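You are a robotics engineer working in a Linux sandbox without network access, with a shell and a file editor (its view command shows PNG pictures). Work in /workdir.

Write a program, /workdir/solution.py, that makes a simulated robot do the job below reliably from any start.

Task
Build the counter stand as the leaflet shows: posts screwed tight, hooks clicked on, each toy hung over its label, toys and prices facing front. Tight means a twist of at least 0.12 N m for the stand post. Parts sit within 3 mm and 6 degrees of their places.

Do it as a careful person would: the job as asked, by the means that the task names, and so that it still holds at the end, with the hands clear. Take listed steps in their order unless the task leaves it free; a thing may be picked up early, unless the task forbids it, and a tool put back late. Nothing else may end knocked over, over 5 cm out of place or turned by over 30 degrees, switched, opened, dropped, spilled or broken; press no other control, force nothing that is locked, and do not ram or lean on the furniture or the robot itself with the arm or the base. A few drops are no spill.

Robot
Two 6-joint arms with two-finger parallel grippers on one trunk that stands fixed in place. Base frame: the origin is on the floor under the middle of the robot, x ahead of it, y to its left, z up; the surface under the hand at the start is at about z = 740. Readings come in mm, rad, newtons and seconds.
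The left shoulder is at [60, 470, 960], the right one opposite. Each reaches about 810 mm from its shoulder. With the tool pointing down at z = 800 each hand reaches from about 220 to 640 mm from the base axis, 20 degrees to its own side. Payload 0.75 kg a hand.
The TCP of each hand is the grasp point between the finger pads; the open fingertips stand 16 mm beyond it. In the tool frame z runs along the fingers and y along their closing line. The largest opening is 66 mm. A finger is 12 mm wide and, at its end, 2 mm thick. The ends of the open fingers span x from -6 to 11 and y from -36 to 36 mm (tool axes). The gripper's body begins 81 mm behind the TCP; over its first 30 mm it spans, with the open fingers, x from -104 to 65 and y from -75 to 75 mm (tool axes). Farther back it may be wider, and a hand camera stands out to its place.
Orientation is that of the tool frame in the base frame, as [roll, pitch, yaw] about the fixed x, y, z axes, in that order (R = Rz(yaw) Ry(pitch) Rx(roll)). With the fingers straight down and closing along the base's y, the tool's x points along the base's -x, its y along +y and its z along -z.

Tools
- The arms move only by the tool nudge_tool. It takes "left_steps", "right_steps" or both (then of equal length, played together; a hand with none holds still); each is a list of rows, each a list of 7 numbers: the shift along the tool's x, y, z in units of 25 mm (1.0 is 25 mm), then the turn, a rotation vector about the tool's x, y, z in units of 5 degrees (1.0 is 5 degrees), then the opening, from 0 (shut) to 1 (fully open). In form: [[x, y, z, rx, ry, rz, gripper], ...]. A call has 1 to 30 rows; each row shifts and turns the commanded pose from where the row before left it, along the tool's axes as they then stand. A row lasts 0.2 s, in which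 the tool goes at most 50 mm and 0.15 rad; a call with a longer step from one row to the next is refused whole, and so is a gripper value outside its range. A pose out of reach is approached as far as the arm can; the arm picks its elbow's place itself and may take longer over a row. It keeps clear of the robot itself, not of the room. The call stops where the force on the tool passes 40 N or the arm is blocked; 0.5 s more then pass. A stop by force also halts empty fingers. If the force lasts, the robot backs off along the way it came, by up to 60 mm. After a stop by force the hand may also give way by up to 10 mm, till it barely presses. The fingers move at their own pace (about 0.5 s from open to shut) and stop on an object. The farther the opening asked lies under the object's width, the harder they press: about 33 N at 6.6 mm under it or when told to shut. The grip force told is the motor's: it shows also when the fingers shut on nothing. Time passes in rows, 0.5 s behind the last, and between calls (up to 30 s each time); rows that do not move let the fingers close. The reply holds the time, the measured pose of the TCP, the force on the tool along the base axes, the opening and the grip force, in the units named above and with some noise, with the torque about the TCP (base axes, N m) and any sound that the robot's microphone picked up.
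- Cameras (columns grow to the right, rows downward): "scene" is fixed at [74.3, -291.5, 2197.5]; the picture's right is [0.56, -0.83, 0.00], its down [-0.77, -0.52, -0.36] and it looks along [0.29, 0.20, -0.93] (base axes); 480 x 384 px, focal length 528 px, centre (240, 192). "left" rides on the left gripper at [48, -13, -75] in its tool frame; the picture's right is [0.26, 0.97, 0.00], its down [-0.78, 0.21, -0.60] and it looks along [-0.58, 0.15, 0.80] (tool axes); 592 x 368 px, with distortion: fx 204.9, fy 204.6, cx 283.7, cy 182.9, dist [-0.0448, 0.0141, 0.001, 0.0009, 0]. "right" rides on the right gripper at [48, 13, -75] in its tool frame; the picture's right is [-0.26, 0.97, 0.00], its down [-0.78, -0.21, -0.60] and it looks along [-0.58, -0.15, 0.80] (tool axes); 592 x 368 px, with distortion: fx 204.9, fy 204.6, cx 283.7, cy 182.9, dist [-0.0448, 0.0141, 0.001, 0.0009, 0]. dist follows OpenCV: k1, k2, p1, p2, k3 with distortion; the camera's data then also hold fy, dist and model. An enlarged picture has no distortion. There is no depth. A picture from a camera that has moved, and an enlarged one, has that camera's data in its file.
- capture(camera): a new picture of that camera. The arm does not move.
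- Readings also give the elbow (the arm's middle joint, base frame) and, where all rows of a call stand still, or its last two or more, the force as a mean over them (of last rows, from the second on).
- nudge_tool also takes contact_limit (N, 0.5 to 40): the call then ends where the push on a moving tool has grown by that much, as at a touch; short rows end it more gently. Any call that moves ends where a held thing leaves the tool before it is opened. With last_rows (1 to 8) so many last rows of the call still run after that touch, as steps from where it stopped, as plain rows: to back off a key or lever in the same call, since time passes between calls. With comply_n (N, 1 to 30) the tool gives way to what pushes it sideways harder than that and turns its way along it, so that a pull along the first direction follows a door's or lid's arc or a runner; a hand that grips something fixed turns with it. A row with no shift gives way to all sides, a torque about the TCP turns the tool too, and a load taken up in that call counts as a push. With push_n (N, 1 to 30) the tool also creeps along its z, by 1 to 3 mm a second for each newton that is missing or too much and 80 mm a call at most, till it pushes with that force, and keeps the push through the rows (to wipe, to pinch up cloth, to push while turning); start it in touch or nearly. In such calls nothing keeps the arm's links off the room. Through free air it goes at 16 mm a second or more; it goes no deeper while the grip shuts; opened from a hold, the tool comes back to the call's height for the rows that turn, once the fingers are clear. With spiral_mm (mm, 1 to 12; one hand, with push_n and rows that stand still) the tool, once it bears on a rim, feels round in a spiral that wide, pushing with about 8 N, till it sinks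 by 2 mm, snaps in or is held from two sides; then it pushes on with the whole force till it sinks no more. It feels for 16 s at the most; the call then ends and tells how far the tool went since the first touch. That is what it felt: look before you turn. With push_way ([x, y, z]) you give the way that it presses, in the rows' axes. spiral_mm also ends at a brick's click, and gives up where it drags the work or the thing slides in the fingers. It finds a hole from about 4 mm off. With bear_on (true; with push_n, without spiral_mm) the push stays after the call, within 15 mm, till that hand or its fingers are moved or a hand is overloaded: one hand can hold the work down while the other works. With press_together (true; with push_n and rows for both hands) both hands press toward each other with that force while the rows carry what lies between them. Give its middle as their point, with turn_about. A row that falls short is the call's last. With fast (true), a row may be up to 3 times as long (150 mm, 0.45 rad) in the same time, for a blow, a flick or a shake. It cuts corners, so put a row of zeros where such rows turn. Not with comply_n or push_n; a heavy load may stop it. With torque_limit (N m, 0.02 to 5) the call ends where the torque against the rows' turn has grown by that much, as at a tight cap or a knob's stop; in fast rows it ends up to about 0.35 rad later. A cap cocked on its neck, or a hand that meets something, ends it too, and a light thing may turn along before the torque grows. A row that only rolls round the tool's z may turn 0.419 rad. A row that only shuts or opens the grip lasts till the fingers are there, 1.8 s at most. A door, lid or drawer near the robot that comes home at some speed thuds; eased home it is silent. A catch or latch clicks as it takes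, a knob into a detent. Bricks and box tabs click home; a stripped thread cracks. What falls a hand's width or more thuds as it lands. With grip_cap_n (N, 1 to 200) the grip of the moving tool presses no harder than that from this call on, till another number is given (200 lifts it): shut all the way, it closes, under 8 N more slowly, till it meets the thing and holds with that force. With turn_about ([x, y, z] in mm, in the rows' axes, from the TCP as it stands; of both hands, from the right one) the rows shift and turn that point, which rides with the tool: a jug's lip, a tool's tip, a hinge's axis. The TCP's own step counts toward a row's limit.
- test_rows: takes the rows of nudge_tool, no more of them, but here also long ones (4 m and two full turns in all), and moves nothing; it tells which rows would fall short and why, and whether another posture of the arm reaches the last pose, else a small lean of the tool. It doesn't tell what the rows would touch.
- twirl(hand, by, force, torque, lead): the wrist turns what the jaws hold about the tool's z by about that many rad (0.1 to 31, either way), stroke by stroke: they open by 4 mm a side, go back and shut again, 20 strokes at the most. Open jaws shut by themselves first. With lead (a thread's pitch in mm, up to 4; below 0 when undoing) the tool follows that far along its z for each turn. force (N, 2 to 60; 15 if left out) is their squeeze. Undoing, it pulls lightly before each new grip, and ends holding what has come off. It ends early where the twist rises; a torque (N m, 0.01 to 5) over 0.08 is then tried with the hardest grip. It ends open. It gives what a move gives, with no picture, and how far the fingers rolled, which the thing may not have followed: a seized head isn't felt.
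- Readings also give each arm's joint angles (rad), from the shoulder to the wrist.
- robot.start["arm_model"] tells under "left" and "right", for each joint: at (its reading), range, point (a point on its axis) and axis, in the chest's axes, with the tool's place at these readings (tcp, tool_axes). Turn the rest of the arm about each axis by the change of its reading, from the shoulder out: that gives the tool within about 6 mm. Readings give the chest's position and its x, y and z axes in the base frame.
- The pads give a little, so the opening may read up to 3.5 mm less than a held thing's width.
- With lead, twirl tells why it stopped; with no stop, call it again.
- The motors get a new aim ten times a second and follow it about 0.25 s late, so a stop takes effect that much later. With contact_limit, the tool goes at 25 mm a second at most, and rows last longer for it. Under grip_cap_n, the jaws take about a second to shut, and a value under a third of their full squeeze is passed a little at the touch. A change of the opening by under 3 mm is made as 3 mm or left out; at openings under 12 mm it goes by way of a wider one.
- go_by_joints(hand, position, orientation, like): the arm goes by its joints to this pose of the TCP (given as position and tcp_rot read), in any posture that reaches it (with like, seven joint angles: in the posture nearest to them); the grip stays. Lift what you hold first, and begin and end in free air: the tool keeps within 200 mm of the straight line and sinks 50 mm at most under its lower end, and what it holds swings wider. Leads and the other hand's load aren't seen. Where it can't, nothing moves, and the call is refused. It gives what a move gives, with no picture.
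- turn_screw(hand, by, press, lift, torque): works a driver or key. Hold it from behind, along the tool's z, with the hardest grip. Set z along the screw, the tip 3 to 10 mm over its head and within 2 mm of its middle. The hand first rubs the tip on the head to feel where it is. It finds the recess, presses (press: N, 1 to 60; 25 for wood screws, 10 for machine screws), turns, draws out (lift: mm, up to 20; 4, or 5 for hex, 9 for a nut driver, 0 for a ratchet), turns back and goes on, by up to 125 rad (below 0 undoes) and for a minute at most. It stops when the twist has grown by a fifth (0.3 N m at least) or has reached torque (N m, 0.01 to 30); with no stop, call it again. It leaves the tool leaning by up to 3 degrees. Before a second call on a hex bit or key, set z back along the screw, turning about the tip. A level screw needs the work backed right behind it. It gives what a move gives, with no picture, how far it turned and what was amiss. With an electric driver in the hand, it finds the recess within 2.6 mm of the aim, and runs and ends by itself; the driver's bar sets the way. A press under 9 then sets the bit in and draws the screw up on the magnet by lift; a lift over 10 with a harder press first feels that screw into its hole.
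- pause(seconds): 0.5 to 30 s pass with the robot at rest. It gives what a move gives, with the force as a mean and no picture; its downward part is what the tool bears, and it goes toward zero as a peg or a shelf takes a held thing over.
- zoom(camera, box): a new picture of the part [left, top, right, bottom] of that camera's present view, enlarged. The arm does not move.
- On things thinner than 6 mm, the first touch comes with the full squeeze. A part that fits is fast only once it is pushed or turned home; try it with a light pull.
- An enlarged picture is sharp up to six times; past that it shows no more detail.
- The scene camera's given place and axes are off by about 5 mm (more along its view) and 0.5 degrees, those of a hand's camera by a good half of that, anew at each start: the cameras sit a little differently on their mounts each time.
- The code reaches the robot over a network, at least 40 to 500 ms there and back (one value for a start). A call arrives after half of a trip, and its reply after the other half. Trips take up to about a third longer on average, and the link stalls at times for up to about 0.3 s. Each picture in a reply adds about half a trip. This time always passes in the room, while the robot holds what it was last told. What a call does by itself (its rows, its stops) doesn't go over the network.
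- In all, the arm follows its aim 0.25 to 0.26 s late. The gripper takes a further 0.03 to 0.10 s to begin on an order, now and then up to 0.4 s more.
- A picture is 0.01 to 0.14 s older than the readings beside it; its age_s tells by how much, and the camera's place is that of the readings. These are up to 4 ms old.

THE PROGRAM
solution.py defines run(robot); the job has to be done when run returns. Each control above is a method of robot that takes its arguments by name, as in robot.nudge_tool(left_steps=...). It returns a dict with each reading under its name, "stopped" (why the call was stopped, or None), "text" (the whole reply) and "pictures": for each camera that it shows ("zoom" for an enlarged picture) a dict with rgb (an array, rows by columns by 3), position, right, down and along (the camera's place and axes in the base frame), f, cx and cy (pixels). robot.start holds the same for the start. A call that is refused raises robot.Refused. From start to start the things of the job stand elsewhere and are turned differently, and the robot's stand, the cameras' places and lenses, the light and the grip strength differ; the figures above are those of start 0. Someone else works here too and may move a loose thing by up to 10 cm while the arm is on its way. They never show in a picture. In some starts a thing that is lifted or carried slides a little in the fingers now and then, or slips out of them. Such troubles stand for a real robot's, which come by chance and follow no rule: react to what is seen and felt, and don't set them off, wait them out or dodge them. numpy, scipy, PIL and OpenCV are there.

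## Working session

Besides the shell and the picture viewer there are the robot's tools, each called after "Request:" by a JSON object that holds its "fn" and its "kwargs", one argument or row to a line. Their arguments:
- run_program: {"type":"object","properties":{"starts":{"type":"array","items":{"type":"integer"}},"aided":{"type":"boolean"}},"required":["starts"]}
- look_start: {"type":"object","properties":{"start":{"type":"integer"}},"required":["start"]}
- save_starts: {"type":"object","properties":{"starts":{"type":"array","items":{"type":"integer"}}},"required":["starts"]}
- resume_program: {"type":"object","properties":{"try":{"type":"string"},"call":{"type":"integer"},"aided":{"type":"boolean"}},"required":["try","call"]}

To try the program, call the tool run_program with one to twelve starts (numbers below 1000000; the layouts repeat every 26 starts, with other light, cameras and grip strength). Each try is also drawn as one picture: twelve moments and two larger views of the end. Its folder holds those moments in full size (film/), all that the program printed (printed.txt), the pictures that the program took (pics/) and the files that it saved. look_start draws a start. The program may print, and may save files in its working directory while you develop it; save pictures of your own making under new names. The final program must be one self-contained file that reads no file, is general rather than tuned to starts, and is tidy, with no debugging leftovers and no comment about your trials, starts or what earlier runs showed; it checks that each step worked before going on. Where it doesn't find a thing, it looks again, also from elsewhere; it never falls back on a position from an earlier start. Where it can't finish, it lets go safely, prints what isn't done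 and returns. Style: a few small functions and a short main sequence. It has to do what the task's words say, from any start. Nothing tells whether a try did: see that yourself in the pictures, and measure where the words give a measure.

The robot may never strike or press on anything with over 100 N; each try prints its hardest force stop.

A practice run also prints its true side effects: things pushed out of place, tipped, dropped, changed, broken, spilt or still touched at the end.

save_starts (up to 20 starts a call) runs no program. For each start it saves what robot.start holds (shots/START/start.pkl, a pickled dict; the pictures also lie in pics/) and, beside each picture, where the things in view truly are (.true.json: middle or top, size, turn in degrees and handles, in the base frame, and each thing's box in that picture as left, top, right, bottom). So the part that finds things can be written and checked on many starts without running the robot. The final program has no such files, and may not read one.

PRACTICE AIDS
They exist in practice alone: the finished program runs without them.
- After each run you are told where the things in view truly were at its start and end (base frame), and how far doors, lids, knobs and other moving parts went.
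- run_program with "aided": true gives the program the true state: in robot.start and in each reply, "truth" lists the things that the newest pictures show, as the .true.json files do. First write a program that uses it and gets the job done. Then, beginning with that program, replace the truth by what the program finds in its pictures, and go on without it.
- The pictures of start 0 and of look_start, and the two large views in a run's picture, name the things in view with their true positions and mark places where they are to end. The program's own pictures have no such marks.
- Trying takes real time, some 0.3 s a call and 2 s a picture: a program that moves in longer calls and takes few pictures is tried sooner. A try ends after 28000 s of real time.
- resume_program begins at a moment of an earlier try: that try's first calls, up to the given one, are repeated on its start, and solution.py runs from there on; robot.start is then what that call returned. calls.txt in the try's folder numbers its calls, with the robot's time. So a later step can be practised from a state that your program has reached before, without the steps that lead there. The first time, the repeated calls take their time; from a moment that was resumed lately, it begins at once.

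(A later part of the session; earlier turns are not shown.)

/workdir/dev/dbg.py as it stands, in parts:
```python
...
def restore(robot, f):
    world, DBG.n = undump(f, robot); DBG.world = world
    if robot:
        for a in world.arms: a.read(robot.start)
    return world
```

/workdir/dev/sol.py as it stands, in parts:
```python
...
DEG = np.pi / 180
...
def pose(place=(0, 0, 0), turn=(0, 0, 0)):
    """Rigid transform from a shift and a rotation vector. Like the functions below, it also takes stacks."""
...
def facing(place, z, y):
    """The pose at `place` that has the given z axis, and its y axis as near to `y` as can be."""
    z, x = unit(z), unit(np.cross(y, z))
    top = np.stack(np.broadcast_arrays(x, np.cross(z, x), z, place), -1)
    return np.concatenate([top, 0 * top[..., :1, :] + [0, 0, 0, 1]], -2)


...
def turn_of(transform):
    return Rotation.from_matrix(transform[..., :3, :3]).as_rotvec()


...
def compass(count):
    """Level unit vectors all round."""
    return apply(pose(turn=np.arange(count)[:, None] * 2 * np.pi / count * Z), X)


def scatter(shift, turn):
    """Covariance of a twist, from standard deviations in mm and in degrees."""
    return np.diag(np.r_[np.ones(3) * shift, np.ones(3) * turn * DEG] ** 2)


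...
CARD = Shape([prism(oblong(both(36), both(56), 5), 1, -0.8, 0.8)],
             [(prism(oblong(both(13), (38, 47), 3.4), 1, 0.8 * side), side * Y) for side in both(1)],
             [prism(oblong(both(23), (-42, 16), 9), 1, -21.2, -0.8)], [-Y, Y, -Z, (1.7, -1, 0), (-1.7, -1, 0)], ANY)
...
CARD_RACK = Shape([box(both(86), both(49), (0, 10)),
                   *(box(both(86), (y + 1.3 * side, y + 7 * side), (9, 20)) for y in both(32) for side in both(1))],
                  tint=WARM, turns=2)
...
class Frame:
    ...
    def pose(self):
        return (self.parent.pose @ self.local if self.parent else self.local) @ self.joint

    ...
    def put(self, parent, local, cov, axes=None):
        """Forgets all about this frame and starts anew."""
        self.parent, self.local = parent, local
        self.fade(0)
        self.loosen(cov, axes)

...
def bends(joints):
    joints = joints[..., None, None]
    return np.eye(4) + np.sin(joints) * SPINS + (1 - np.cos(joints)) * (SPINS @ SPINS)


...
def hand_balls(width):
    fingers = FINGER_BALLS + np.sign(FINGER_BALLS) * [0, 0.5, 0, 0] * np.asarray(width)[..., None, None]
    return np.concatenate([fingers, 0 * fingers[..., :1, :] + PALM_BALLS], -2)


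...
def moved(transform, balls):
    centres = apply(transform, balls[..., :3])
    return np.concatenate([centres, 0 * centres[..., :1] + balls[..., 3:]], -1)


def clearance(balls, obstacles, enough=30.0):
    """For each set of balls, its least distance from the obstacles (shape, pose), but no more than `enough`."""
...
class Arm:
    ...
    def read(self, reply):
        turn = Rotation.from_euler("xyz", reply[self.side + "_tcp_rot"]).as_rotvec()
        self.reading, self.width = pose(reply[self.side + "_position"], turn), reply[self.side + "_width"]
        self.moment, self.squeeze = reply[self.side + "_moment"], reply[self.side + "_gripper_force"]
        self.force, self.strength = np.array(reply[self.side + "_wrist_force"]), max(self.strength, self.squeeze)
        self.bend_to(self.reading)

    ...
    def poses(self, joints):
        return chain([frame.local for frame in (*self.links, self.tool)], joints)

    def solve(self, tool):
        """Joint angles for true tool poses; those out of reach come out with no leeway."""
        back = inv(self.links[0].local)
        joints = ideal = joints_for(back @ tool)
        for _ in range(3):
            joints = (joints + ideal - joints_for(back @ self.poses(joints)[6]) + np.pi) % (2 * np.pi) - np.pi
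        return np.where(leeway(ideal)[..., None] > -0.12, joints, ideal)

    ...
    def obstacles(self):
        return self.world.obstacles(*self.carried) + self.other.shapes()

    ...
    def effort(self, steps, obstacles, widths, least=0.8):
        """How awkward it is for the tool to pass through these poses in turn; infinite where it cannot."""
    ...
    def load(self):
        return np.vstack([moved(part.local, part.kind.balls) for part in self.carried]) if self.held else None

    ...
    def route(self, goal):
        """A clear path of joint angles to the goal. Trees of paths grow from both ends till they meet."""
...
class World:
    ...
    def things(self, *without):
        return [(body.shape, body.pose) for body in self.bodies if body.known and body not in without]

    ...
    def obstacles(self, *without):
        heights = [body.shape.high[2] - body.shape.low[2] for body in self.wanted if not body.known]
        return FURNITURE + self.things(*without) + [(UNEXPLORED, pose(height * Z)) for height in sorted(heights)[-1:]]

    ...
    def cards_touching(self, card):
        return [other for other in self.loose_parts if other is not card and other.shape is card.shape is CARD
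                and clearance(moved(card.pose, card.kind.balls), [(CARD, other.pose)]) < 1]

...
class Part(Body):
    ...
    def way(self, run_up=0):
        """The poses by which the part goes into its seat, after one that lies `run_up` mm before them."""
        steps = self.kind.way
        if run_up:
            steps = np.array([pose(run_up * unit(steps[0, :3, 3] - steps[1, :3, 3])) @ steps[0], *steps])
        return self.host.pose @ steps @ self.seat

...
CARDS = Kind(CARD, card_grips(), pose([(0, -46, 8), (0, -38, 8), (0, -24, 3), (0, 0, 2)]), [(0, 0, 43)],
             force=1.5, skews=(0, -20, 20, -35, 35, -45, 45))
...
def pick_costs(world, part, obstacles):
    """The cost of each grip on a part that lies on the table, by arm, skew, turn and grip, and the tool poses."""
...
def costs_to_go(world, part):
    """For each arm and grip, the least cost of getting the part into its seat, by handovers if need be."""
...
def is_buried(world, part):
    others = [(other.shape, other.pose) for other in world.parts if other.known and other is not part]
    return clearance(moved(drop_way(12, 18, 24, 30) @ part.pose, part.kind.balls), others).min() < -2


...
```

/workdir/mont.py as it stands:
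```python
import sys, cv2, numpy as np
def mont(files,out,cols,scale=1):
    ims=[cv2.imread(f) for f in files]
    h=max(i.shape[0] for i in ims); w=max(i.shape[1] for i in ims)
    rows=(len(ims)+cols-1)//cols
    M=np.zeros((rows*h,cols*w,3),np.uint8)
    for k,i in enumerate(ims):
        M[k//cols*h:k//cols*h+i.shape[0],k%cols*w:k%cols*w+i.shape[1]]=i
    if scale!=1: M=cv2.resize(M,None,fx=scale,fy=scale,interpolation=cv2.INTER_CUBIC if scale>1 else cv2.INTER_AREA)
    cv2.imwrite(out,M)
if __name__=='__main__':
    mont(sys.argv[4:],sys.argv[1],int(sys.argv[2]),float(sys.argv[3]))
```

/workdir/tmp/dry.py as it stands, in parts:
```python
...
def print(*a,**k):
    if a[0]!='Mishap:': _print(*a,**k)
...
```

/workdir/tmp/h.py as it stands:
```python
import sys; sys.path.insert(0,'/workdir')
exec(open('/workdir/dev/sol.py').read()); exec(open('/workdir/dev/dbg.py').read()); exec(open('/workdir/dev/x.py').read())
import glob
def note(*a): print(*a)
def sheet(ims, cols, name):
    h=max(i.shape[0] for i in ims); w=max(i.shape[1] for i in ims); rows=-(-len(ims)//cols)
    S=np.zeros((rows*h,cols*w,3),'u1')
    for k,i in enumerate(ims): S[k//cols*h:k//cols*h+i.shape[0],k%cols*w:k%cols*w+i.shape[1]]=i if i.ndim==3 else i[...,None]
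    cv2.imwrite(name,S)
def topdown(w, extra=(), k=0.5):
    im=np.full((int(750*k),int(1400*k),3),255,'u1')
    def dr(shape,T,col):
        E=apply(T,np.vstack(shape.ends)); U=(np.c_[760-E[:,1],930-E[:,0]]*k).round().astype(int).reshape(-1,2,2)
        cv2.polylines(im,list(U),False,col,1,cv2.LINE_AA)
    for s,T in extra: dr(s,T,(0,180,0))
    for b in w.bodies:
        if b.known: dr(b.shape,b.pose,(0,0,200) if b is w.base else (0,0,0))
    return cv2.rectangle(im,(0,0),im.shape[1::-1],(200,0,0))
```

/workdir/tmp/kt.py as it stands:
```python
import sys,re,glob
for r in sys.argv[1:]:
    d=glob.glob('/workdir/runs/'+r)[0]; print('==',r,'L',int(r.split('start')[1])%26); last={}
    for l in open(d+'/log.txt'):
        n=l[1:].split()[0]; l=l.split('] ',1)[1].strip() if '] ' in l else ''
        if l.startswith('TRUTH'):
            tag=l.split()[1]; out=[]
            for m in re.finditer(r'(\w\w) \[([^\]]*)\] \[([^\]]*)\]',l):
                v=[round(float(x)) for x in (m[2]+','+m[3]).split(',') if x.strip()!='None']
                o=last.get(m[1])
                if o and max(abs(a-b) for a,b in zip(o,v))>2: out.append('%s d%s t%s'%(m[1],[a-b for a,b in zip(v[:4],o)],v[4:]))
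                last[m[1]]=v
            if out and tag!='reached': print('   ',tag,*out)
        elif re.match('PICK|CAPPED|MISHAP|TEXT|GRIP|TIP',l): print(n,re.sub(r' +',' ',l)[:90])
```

View /workdir/tmp/m.png

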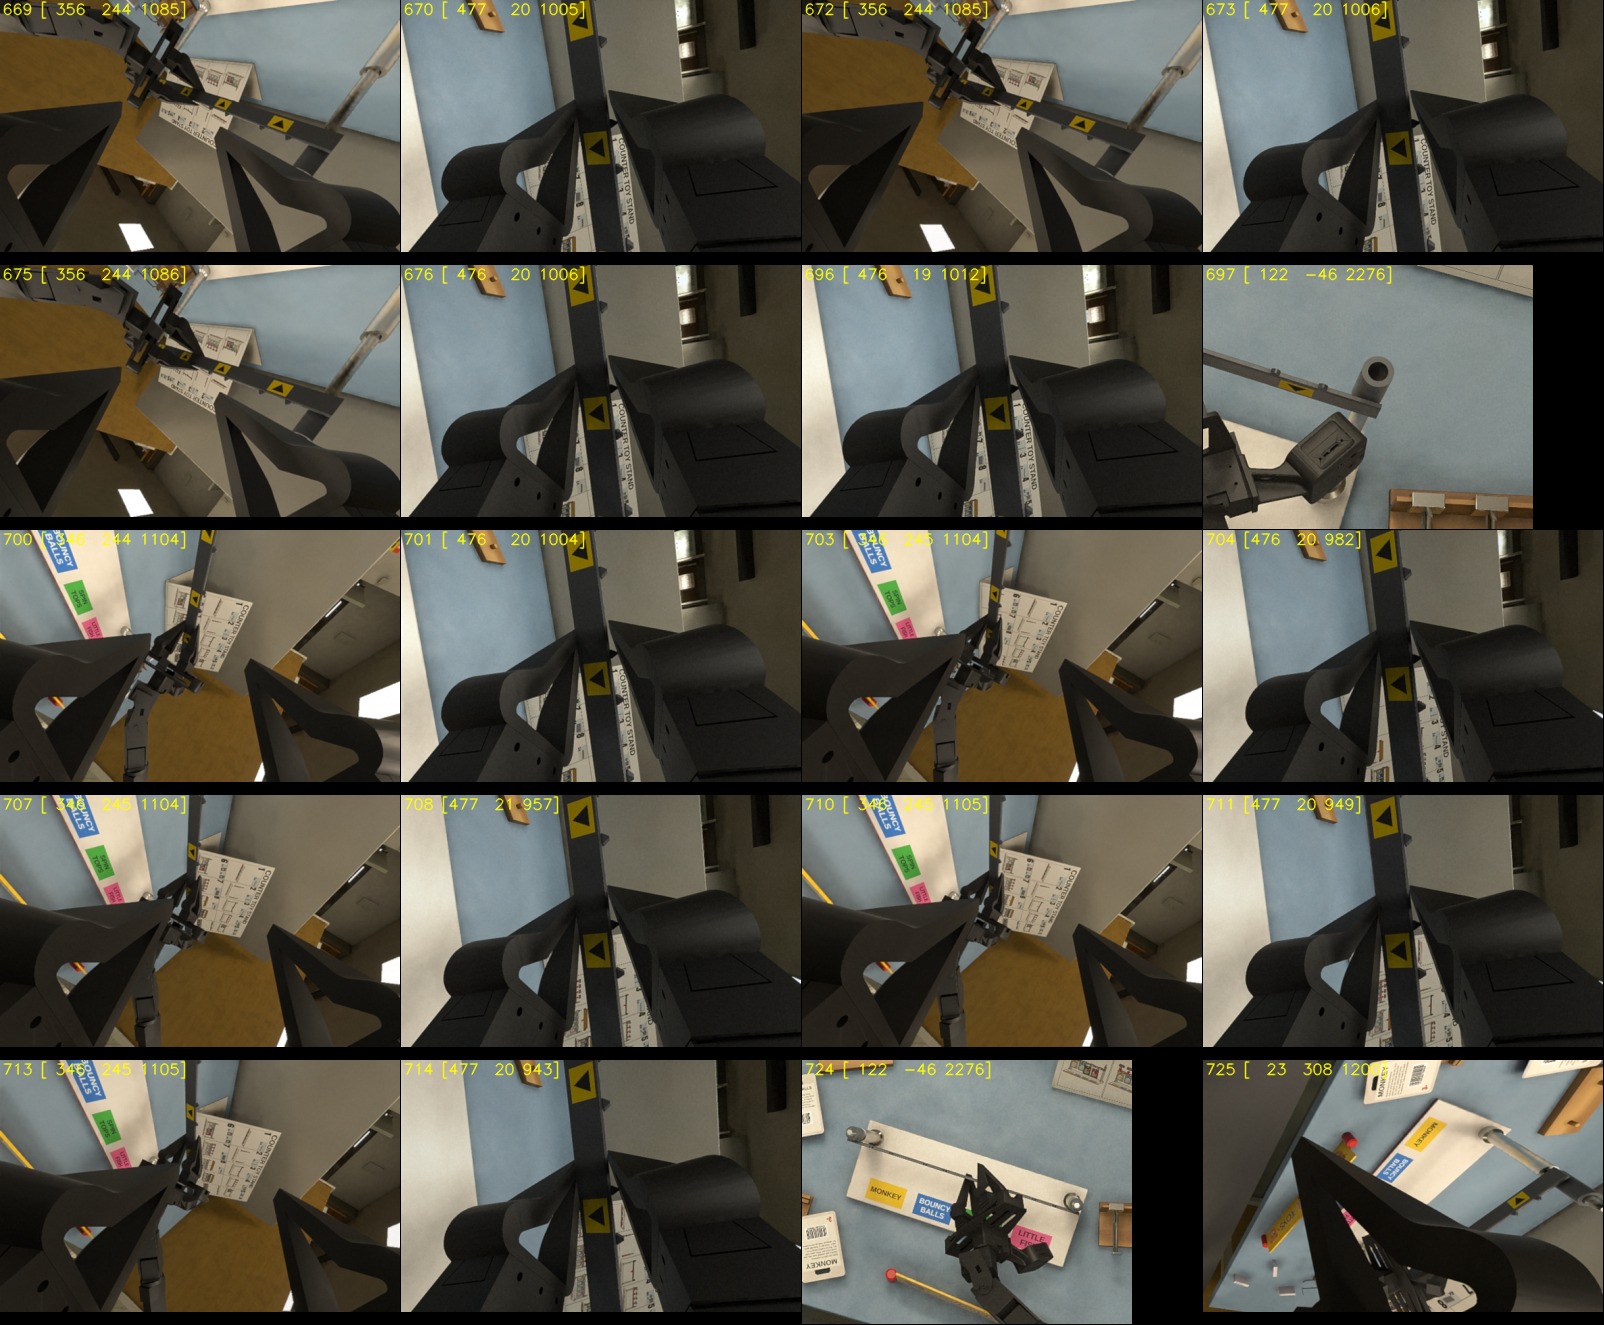

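```bash
cd /workdir; python mont.py tmp/m.png 4 0.8 runs/057_start168/film/*.png; cat dev/q.py dev/kt.py
```

```text
# quick start for aided tests: calibrate, then take the bodies from a saved survey
import re, glob
START=int(re.search(r'start(\d+)', os.getcwd())[1]) if 'start' in os.getcwd() else 0
LAYOUT, VARIANT = START % 26, START // 26 % 10
def quick(robot):
    old=undump(sorted(glob.glob('/workdir/tmp/seen/%d.pkl'%LAYOUT)+glob.glob('/workdir/tmp/seen/%d[a-z].pkl'%LAYOUT))[-1], robot)[0]
    w=World(robot); DBG.world=w; lay_out(w); w.wanted.update(w.bodies)
    for arm in w.arms:
        with contextlib.suppress(NoWay): arm.glide(pose(max(1100 - arm.tool.pose[2, 3], 20) * Z) @ arm.tool.pose, free=False)
    locate(w, w.base)
    calibrate(w, 430, [(-0.3, 0.4, 1), (-0.7, 0.1, 1), (-0.3, 0.8, 1)])
    w.wanted=set()
    for b,o in zip(w.bodies[1:],old.bodies[1:]):
        b.known,b.looks=o.known,o.looks
        b.put(None, w.base.pose@inv(old.base.pose)@o.pose, scatter(2,0.7))
    calibrate(w, 240, [(-1, 0.2, 1), (-0.6, 1, 0.6), (-1, 0.5, 0.4)])
    return w
def truth(w, tag, pat='card'):
    w.call('capture', camera='scene'); out=[]
    for t in DBG.truth if isinstance(DBG.truth,list) else DBG.truth['scene']:
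        if re.search(pat,t['name']): out.append('%s %s %s'%(t['name'][:2], np.round(t.get('centre', t.get('middle',0))).astype(int).tolist(), [t.get(k) for k in ('yaw','tilt')]))
    note('TRUTH', tag, *out)
def capped(arm, opening, cap, rows=1):
    arm.opening=opening; t=DBG.t
    r=arm.world.call('nudge_tool', grip_cap_n=cap, **{arm.side+'_steps':[[0.]*6+[opening/WIDEST]]*rows})
    note('CAPPED', cap, arm.width, arm.squeeze, r['stopped'], round(DBG.t-t,1))
def tpick(world, part, later):
    kind, (costs, tools) = part.kind, pick_costs(world, part, world.obstacles())
    costs += np.broadcast_to(later, (2, len(kind.widths)))[:, None, None]
    side, skew, turn, grip = np.unravel_index(costs.argmin(), costs.shape)
    note('PICK', 'ybgp'[part.looks[0].argmax()], side, skew, turn, grip, costs.min().round(1), np.isfinite(costs).sum(), kind.grips[0, grip, :3, 3], kind.grips[0, grip, :3, 2])
    if costs.min()==np.inf: raise NoWay('none')
    arm, angle, width = world.arms[side], kind.skews[skew], kind.widths[grip]
    arm.other.park()
    reach_for(arm, part, inv(part.pose) @ tools[skew, turn, grip], opening_for(width + 16 * abs(angle)))
    buried = bool(world.cards_touching(part)) or is_buried(world, part)
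    truth(world,'reached')
    capped(arm, 0, (200, 3, 1)[VARIANT])
    truth(world,'shut')
    if VARIANT:
        arm.glide(arm.tool.pose @ pose(50 * abs(angle) * np.sign(arm.tool.pose[2, 1]) * Y), 6, free=False)
        truth(world,'tipped')
    part.put(arm.tool, inv(kind.grips[turn, grip]), scatter((2.5, 1, 2.5), (3, 4, 3)), arm.tool.pose); arm.held=part
    lift(arm, part, buried)
    truth(world,'lifted')
    capped(arm, 0, 200)
    truth(world,'firm')
    put_down(arm)
def run(robot):
    w=quick(robot); next_part(w); DBG.limit=330
    cards=sorted((p for p in w.parts if p.kind is CARDS and p.known), key=lambda p: w.bodies.index(p.host))
    special=[c for c in cards if clearance(moved(c.pose, CARDS.balls), w.things(c))<4]
    try:
        truth(w,'start')
        for c in special:
            attempt(w, lambda w: (locate(w,c), tpick(w,c,0)))
        a=w.arms[0]; a.park(); capped(a,0,200); capped(a,30,200); capped(a,0,3); capped(a,0,200)
    except Enough: pass
```

View /workdir/tmp/m.png

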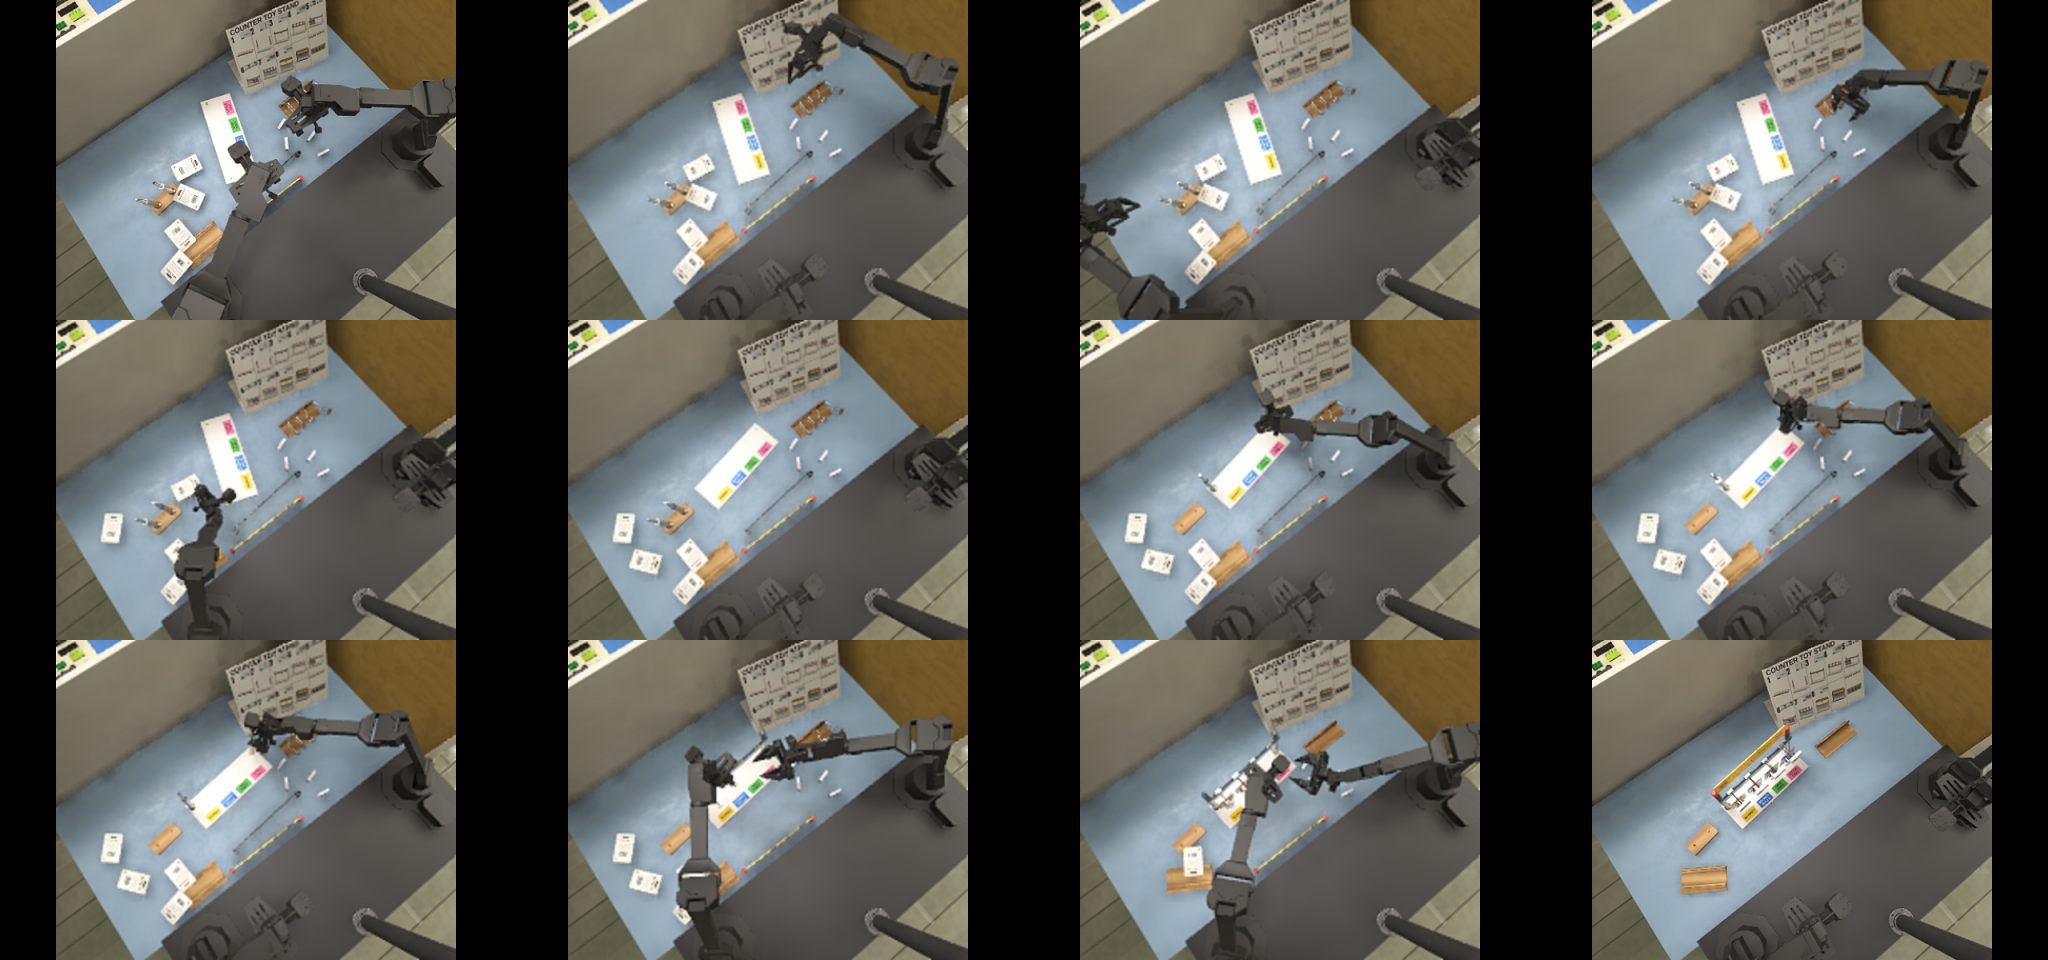

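```bash
cd /workdir; cat > pl <<'E'
#!/usr/bin/env python
# usage: pl RUN x y r [from] : pictures taken from near that place
import sys,glob,json,numpy as np
x,y,r=map(float,sys.argv[2:5]); a=int(sys.argv[5]) if len(sys.argv)>5 else 0
for n,f in sorted((int(f.split('/')[-1].split('_')[0]),f) for f in glob.glob('/workdir/runs/%s/pics/*_zoom.json'%sys.argv[1])):
    p=json.load(open(f))['position']
    if n>=a and np.hypot(p[0]-x,p[1]-y)<r and p[2]<1500: print(n,np.round(p).astype(int),end='; ')
E
chmod +x pl; ./pl 057_start168 260 520 190 1100; grep -h "PICK toy" runs/052_start142/log.txt runs/046_start116/log.txt| cut -c1-150;  grep -h -A6 "PICK toy" runs/052_start142/log.txt | head -0; ./lg 052_start142 'PULL|GRIP toy|s_rack' 150
```

```text
1275 [271 609 848]; 1278 [287 597 833]; 1403 [315 678 821]; 1406 [311 656 807]; 1456 [413 595 821]; 1458 [413 595 821]; 1483 [374 549 999]; [158 398s c58] PICK toy card 0 4 0 18 3.0 36 [-34.5   0.   50.5] [ 1.  0. -0.]
[197 492s c69] PICK toy card 0 5 0 98 3.7 62 [35.12  0.   33.18] [-0.97  0.    0.26]
[934 1971s c139] PICK toy card 0 5 0 19 4.2 84 [-34.5   0.   43.5] [ 1.  0. -0.]
[973 2030s c142] PICK toy card 0 5 0 35 12.6 147 [-33.3    0.    26.42] [0.97 0.   0.26]
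[1044 2157s c149] PICK toy card 0 6 0 8 6.3 55 [-24.82   0.    56.12] [ 0.26  0.   -0.97]
[1101 2249s c155] PICK toy card 0 4 0 40 8.4 73 [-40.5   0.  -45.5] [ 1.  0. -0.]
168 GRIP toy card 1.6 3.4 28.3
205 GRIP toy card 1.6 6.8 28.2
946 GRIP toy card 1.6 9.6 27.9
982 GRIP toy card 1.6 9.1 28.3
996 GRIP toy card 1.6 0.5 28.3
1013 GRIP toy card 1.6 0.5 27.3
1055 GRIP toy card 1.6 13.3 27.8
1115 GRIP toy card 1.6 6.2 28.0
1130 GRIP toy card 1.6 0.5 28.0grep: runs/046_start116/log.txt: No such file or directory
```

```bash
cd /workdir; ./pm 057_start168 1400-1416 1455-1472
```

```text
(no output)
```

View /workdir/tmp/m.png

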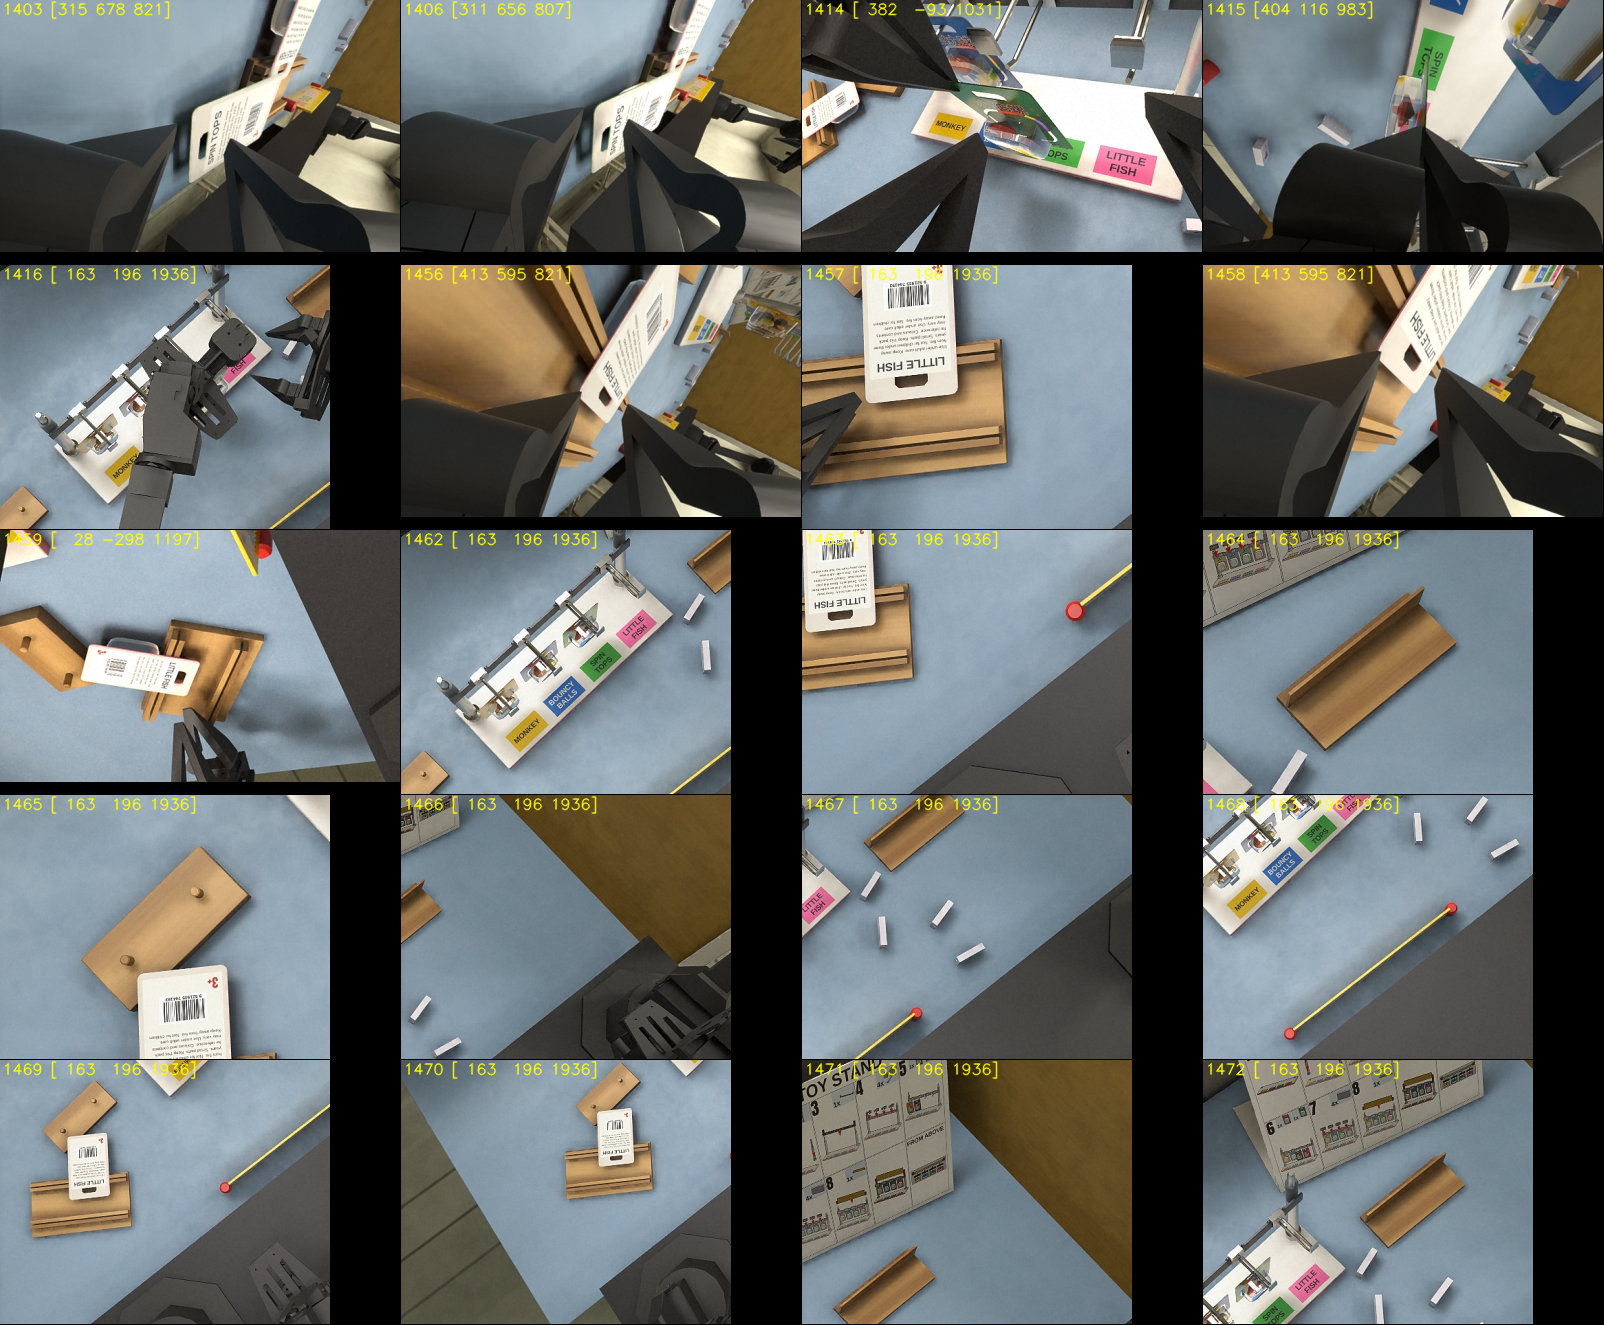

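```bash
cd /workdir; awk '$1>=1270&&$1<=1420{printf "%s:%s:%s ",$1,int($2),substr($4,1,1)}' runs/057_start168/calls.txt | cut -c1-1800; echo; ls runs/052_start142/state*; cat > tmp/pu.py <<'E'
exec(open('/workdir/tmp/h.py').read())
w=restore(None,'/workdir/runs/052_start142/state_1044.pkl')
part=min((p for p in w.parts if p.kind is CARDS),key=lambda p:norm(p.middle-(242,515,754)))
print(part.pose.round(2),[ (b.name,b.pose[:3,3].round(),round(turn_of(b.pose)[2]/DEG)) for b in w.bodies if b.shape is CARD_RACK], w.cards_touching(part), is_buried(w,part))
print([clearance(moved(part.pose,CARDS.balls),[(CARD,p.pose)]) for p in w.loose_parts if p.kind is CARDS and p is not part])
costs,tools=pick_costs(w,part,w.obstacles()); costs=costs+costs_to_go(w,part)[:,None,None]
arm=w.arms[0]
for k in np.argsort(costs,axis=None)[:5]:
    side,skew,turn,grip=np.unravel_index(k,costs.shape); T=tools[skew,turn,grip]; P=T@inv(CARDS.grips[turn,grip])
    print(side,round(CARDS.skews[skew]/DEG),grip,costs.flat[k].round(1),'cam',(T@pose(-18*Z)@arm.camera.local)[:3,3].round())
    shifts = pose(np.linspace(0.2, 1, 9)[:, None, None] * (75 * compass(24) + 10 * Z))
    for nm,Q in (('believed',P),('lay',part.pose)):
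        gaps = clearance(moved(shifts @ Q, part.kind.balls), w.things(part), 10)
        c = arm.effort(shifts @ T, w.obstacles(part), 5) - gaps.sum(0)
        print('  ',nm,c.argmin()*15,c.round().tolist())
E
python tmp/pu.py
```

```text
1270:2574:n 1271:2577:n 1272:2579:n 1273:2579:z 1274:2581:n 1275:2583:n 1276:2585:n 1277:2586:n 1278:2587:z 1279:2589:n 1280:2590:n 1281:2591:n 1282:2593:n 1283:2598:n 1284:2602:n 1285:2607:n 1286:2611:n 1287:2613:n 1288:2613:z 1289:2613:z 1290:2615:n 1291:2617:n 1292:2618:z 1293:2620:n 1294:2621:n 1295:2622:z 1296:2624:n 1297:2625:n 1298:2626:n 1299:2627:n 1300:2629:n 1301:2636:n 1302:2639:n 1303:2643:n 1304:2644:n 1305:2645:z 1306:2645:z 1307:2645:z 1308:2646:z 1309:2646:z 1310:2648:n 1311:2650:n 1312:2652:n 1313:2652:z 1314:2652:z 1315:2653:z 1316:2654:n 1317:2656:n 1318:2658:n 1319:2658:z 1320:2659:z 1321:2661:n 1322:2661:z 1323:2662:z 1324:2664:n 1325:2664:z 1326:2665:z 1327:2666:n 1328:2668:n 1329:2669:z 1330:2669:z 1331:2670:z 1332:2675:n 1333:2676:n 1334:2682:n 1335:2687:n 1336:2689:n 1337:2689:z 1338:2692:n 1339:2693:n 1340:2693:z 1341:2696:n 1342:2697:n 1343:2699:n 1344:2706:n 1345:2713:n 1346:2719:n 1347:2719:z 1348:2719:z 1349:2720:z 1350:2720:z 1351:2720:z 1352:2723:n 1353:2724:n 1354:2726:n 1355:2728:n 1356:2728:z 1357:2728:z 1358:2729:z 1359:2730:n 1360:2732:n 1361:2734:n 1362:2734:z 1363:2735:z 1364:2737:n 1365:2737:z 1366:2738:z 1367:2739:n 1368:2741:n 1369:2743:n 1370:2744:n 1371:2746:n 1372:2746:z 1373:2747:z 1374:2750:n 1375:2750:z 1376:2750:z 1377:2752:n 1378:2754:n 1379:2754:z 1380:2755:z 1381:2755:z 1382:2762:n 1383:2763:n 1384:2769:n 1385:2775:n 1386:2776:n 1387:2778:n 1388:2780:n 1389:2780:z 1390:2780:z 1391:2780:z 1392:2781:z 1393:2787:n 1394:2792:n 1395:2792:z 1396:2793:z 1397:2793:z 1398:2794:z 1399:2794:z 1400:2794:z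 1401:2794:z 1402:2795:z 1403:2795:z 1404:2795:z 1405:2795:z 1406:2796:z 1407:2796:z 1408:2796:z 1409:2797:z 1410:2797:z 1411:2797:z 1412:2797:z 1413:2798:z 1414:2821:n 1415:2823:n 1416:2823:z 1417:2828:n 1418:2828:z 1419:2830:n 

runs/052_start142/state_1044.pkl
runs/052_start142/state_1101.pkl
runs/052_start142/state_1166.pkl
runs/052_start142/state_1197.pkl
runs/052_start142/state_1226.pkl
runs/052_start142/state_1260.pkl
runs/052_start142/state_1295.pkl
runs/052_start142/state_313.pkl
runs/052_start142/state_506.pkl
runs/052_start142/state_669.pkl
runs/052_start142/state_718.pkl
runs/052_start142/state_781.pkl
runs/052_start142/state_841.pkl
runs/052_start142/state_887.pkl
runs/052_start142/state_934.pkl
runs/052_start142/state_973.pkl
runs/052_start142/state_seen.pkl
[[ -0.98  -0.01  -0.19 243.69]
 [ -0.19   0.15   0.97 522.08]
 [  0.02   0.99  -0.15 765.57]
 [  0.     0.     0.     1.  ]] [('rack', array([247., 398., 740.]), 93)] [] False
[np.float64(4.361791118094504)]
0 45 8 6.3 cam [309. 657. 809.]
   believed 135 [-89.0, -89.0, -89.0, -89.0, -89.0, -89.0, -89.0, -89.0, -89.0, -90.0, inf, inf, inf, inf, inf, inf, inf, inf, inf, inf, inf, inf, -80.0, -89.0]
   lay 105 [28.0, -12.0, -54.0, -70.0, -77.0, -81.0, -82.0, -82.0, -78.0, -75.0, inf, inf, inf, inf, inf, inf, inf, inf, inf, inf, inf, inf, 46.0, 45.0]
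0 -45 9 6.9 cam [220. 650. 826.]
   believed 135 [-89.0, -89.0, -89.0, -89.0, -89.0, -89.0, -89.0, -89.0, -90.0, -90.0, inf, inf, inf, inf, inf, inf, inf, inf, -13.0, -16.0, -33.0, -58.0, -81.0, -90.0]
   lay 105 [28.0, -12.0, -54.0, -70.0, -77.0, -81.0, -82.0, -82.0, -79.0, -75.0, inf, inf, inf, inf, inf, inf, inf, inf, 42.0, 42.0, 35.0, 42.0, 45.0, 44.0]
0 45 10 7.5 cam [327. 642. 811.]
   believed 135 [-89.0, -89.0, -89.0, -89.0, -89.0, -89.0, -89.0, -89.0, -90.0, -90.0, inf, inf, inf, inf, inf, inf, inf, inf, inf, 3.0, -29.0, -59.0, -78.0, -89.0]
   lay 105 [28.0, -12.0, -54.0, -70.0, -77.0, -81.0, -82.0, -82.0, -79.0, -75.0, inf, inf, inf, inf, inf, inf, inf, inf, inf, 43.0, 35.0, 42.0, 45.0, 45.0]
0 -35 33 12.4 cam [328. 625. 818.]
   believed 90 [57.0, 48.0, 27.0, -16.0, -36.0, -44.0, -49.0, -47.0, -40.0, -26.0, 4.0, inf, inf, inf, 59.0, 60.0, inf, inf, inf, inf, 65.0, 69.0, 83.0, 71.0]
   lay 105 [28.0, -12.0, -54.0, -70.0, -77.0, -81.0, -82.0, -82.0, -78.0, -74.0, -61.0, inf, inf, inf, 36.0, 36.0, inf, inf, inf, inf, 37.0, 43.0, 46.0, 45.0]
0 -35 35 12.6 cam [341. 607. 821.]
   believed 90 [41.0, 36.0, -1.0, -37.0, -56.0, -61.0, -65.0, -60.0, -47.0, -33.0, -27.0, inf, inf, inf, inf, inf, inf, inf, inf, inf, inf, 63.0, 62.0, 58.0]
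   lay 105 [28.0, -12.0, -54.0, -70.0, -77.0, -81.0, -83.0, -83.0, -79.0, -75.0, -61.0, inf, inf, inf, inf, inf, inf, inf, inf, inf, inf, 43.0, 46.0, 45.0]
```

```bash
cd /workdir; ./lg 052_start142 'move|GRIP' 150 1050 1060; for d in runs/05[25]_start*; do ./lg $(basename $d) 'move|GRIP' 200 | grep -A1 "GRIP toy" | awk '/GRIP/{g=$6} /move/{if($NF>2.5) printf "%s>%s ",g,$NF}'; done; cat >> tmp/pu.py <<'E'
T=tools[np.unravel_index(costs.argmin(),costs.shape)[1:]]; arm.joints=arm.solve(pose(40*Z)@T); arm.width=1
for l,b in zip(arm.links,bends(arm.joints)): l.joint=b
part.put(arm.tool,inv(CARDS.grips[0,8]),scatter(1,1)); arm.held=part
o=arm.other; o.joints=o.solve(facing((40, -250, 1120), -Z, -X))
rack=[(b.shape,b.pose) for b in w.bodies if b.shape is CARD_RACK]
for _ in range(3):
    path=arm.route(arm.solve(part.way(25)[0]@inv(part.local))); print(path.round(2))
    J=np.vstack([np.linspace(a,b,12) for a,b in itertools.pairwise(path)])[:14]
    print(arm.poses(J)[6][:,:3,3].round().tolist()); print(clearance(moved(arm.poses(J)[6],hand_balls(1)),rack,200.).round(), clearance(moved(arm.poses(J)[6],arm.load()),rack,200.).round())
E
python tmp/pu.py | tail -n +22
```

```text
1050 move l 4 2.4s tcp [255.8 593.7 773.2] miss [-1.8 0 0] dq [3 0.5 1.5 5.2 2.1 -0.8] F [-0.4 -1.5 -0.3] w 27.3
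1051 move l 2 1.7s tcp [258.6 594.4 773.3] miss [0.9 0.7 0.2] dq [-1.9 -2.6 -1.4 0.5 -2.2 -1.6] F [-0.6 -0.1 -0.4] w 27.3
1053 move l 3 2.3s tcp [256.6 580.4 764.3] miss [-0.2 1.3 1.7] dq [1 -2.4 -5.3 6.3 10.2 -4.1] F [-0.7 0.8 3.9] w 27.0
1054 move l 2 1.7s tcp [256.5 580.4 764.2] miss [-0.3 1.3 1.7] dq [5.4 -3.4 -1.3 0.8 6.5 -2.1] F [-0.3 2.7 5.2] w 26.8
1055 GRIP toy card 1.6 13.3 27.8
1056 move l 6 2.3s tcp [256.6 576.6 806.4] miss [0.2 -2.8 2.2] dq [-4.1 -4.6 5.3 -5.1 6.9 -4.7] F [-0.1 0.1 3.8] w 3.1
1058 move l 6 12.7s tcp [433.8 49.4 919] miss [-0.2 -1.4 1.7] dq [0.1 -3.5 1.7 -6.5 -6.3 0.9] F [-3.2 3.8 -0.4] w 0.5
1059 move r 2 5.3s tcp [409.2 -107.4 969] miss [-2 -3.6 -3.7] dq [2.5 -5.5 9.6 -38 -5 44.3] F [-0.8 -1.3 -0.6] w 65.8
0.0>14.2 0.4>13.9 12.8>2.9 0.4>14.4 0.3>13.9 0.3>14.2 0.3>14.2 0.3>14.2 0.3>14.2 0.3>14.2 0.3>14.0 0.3>14.3 0.5>14.0 0.3>14.3 9.0>5.9 7.0>12.9 0.8>14.0 0.8>14.0 0.0>14.1 0.4>13.9 0.4>13.9 0.3>14.2 0.0>13.9 0.6>13.9 0.3>14.3 0.4>14.4 0.4>14.4 0.6>14.4 0.4>14.4 0.6>14.3 0.6>14.6 0.3>14.3 0.6>14.3 0.6>14.3 0.5>14.0 0.5>14.3 13.3>3.1 0.5>14.0 14.3>3.5 0.5>14.6 0.5>14.0 0.3>14.3 0.7>14.3 12.2>6.6 0.3>14.3 0.7>14.3 0.7>14.3 0.3>14.3 0.3>14.2 0.6>14.2 0.3>14.2 0.6>14.5 0.6>14.5 0.3>14.1 0.3>14.4 0.3>14.4 0.0>14.4 46.8>14.1 0.3>14.1 0.6>14.1 9.3>12.9 0.3>14.4 0.6>14.1 0.3>14.4 0.3>14.2 0.3>13.9 0.3>14.2 0.3>14.2 0.3>14.2 46.9>14.2 0.3>14.2 0.0>14.4 0.4>14.0 8.0>4.8 0.4>14.0 0.4>14.0 0.4>14.0 0.7>14.4 0.7>14.4 0.7>14.4 11.8>7.8 0.4>14.4 0.7>14.4 0.7>14.1 0.5>14.0 0.5>14.0 0.4>14.1 8.4>5.0 0.4>14.1 0.4>14.5 0.4>14.5 0.5>14.0 0.5>14.3 0.5>14.0 0.3>14.3  [ 0.95  0.45  2.   -0.5   1.57 -1.92]
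 [-0.61  0.23  1.61 -0.17  1.77  0.11]
 [-0.8   0.48  1.28 -0.06  1.22  0.37]
 [-0.83  0.59  1.21 -0.04  1.07  0.43]]
[[257.0, 580.0, 803.0], [260.0, 584.0, 807.0], [262.0, 587.0, 812.0], [264.0, 591.0, 817.0], [266.0, 595.0, 822.0], [268.0, 598.0, 827.0], [270.0, 602.0, 833.0], [272.0, 605.0, 838.0], [273.0, 609.0, 844.0], [275.0, 612.0, 849.0], [276.0, 616.0, 855.0], [277.0, 619.0, 860.0], [277.0, 619.0, 860.0], [298.0, 597.0, 869.0]]
[ 81.  84.  88.  92.  95.  99. 102. 106. 109. 112. 116. 119. 119.  99.] [ 1.  2.  4.  7. 10. 14. 17. 20. 24. 27. 30. 33. 33. 24.]
[[ 0.91  0.53  2.15 -0.5   1.35 -1.89]
 [ 0.93  0.51  2.13 -0.49  1.39 -1.89]
 [ 0.29  0.35  1.5  -0.42  1.91 -1.27]
 [-1.1   0.38  0.6  -0.33  2.1   0.29]
 [-0.83  0.59  1.21 -0.04  1.07  0.43]]
[[257.0, 580.0, 803.0], [257.0, 580.0, 804.0], [257.0, 581.0, 804.0], [257.0, 582.0, 805.0], [257.0, 582.0, 806.0], [257.0, 583.0, 807.0], [257.0, 584.0, 808.0], [257.0, 584.0, 809.0], [257.0, 585.0, 810.0], [257.0, 586.0, 811.0], [256.0, 586.0, 812.0], [256.0, 587.0, 813.0], [256.0, 587.0, 813.0], [274.0, 589.0, 825.0]]
[81. 82. 82. 83. 83. 84. 85. 85. 86. 87. 87. 88. 88. 89.] [1. 1. 2. 1. 1. 2. 2. 2. 2. 3. 3. 4. 4. 9.]
[[ 0.91  0.53  2.15 -0.5   1.35 -1.89]
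 [ 0.95  0.42  2.07 -0.47  1.53 -1.96]
 [-0.54  0.01  1.86 -0.8   1.93  0.98]
 [-0.83  0.59  1.21 -0.04  1.07  0.43]]
[[257.0, 580.0, 803.0], [258.0, 582.0, 807.0], [258.0, 585.0, 812.0], [259.0, 587.0, 817.0], [259.0, 589.0, 821.0], [260.0, 592.0, 826.0], [260.0, 594.0, 831.0], [260.0, 596.0, 836.0], [260.0, 598.0, 841.0], [260.0, 600.0, 845.0], [260.0, 602.0, 850.0], [260.0, 604.0, 855.0], [260.0, 604.0, 855.0], [285.0, 578.0, 872.0]]
[ 81.  83.  86.  88.  90.  92.  95.  97.  99. 101. 103. 105. 105. 102.] [ 1.  1.  1.  4.  6.  8. 10. 12. 14. 16. 18. 20. 20. 28.]
```

```bash
cd /workdir; grep go_by runs/057_start169/calls.txt; ls runs/057_start169/pics | grep png | sort -n | awk -F_ '$1>=1290{printf "%s ",$1}'; awk '$1>=1280{printf "%s:%s ",$1,substr($4,1,1)}' runs/057_start169/calls.txt; W=330 C=5 N=30 ./pm 057_start169 1372-1460
```

```text
3 6.8 s go_by_joints
5 12.4 s go_by_joints
1268 2480.9 s go_by_joints
1290 1293 1294 1297 1300 1306 1307 1308 1309 1310 1312 1313 1314 1317 1318 1321 1322 1328 1331 1340 1341 1342 1343 1346 1347 1349 1350 1355 1357 1358 1359 1360 1367 1368 1369 1370 1373 1374 1375 1376 1377 1378 1379 1380 1381 1382 1383 1384 1385 1386 1387 1390 1392 1393 1394 1395 1401 1406 1414 1420 1423 1432 1438 1441 1449 1450 1451 1452 1453 1454 1455 1459 1460 1461 1462 1463 1464 1468 1469 1471 1472 1475 1476 1477 1478 1479 1480 1481 1482 1483 1484 1485 1486 1487 1489 1492 1493 1494 1496 1498 1280:z 1281:z 1282:n 1283:n 1284:n 1285:n 1286:z 1287:n 1288:z 1289:z 1290:z 1291:z 1292:n 1293:n 1294:n 1295:n 1296:n 1297:n 1298:z 1299:z 1300:z 1301:z 1302:n 1303:n 1304:z 1305:z 1306:z 1307:z 1308:z 1309:z 1310:z 1311:z 1312:z 1313:z 1314:z 1315:z 1316:z 1317:z 1318:z 1319:n 1320:n 1321:z 1322:n 1323:z 1324:z 1325:z 1326:z 1327:n 1328:n 1329:n 1330:n 1331:n 1332:z 1333:n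 1334:n 1335:n 1336:n 1337:z 1338:n 1339:n 1340:n 1341:n 1342:n 1343:n 1344:n 1345:z 1346:n 1347:n 1348:n 1349:n 1350:z 1351:n 1352:n 1353:z 1354:n 1355:n 1356:n 1357:n 1358:n 1359:n 1360:n 1361:n 1362:z 1363:n 1364:n 1365:n 1366:n 1367:n 1368:z 1369:n 1370:n 1371:z 1372:n 1373:n 1374:n 1375:n 1376:n 1377:n 1378:n 1379:z 1380:z 1381:z 1382:z 1383:z 1384:z 1385:z 1386:n 1387:n 1388:n 1389:z 1390:z 1391:z 1392:z 1393:z 1394:z 1395:n 1396:n 1397:n 1398:z 1399:z 1400:n 1401:z 1402:z 1403:n 1404:n 1405:z 1406:z 1407:z 1408:z 1409:z 1410:z 1411:z 1412:z 1413:z 1414:z 1415:z 1416:z 1417:z 1418:n 1419:z 1420:n 1421:n 1422:z 1423:z 1424:z 1425:n 1426:z 1427:n 1428:z 1429:n 
```

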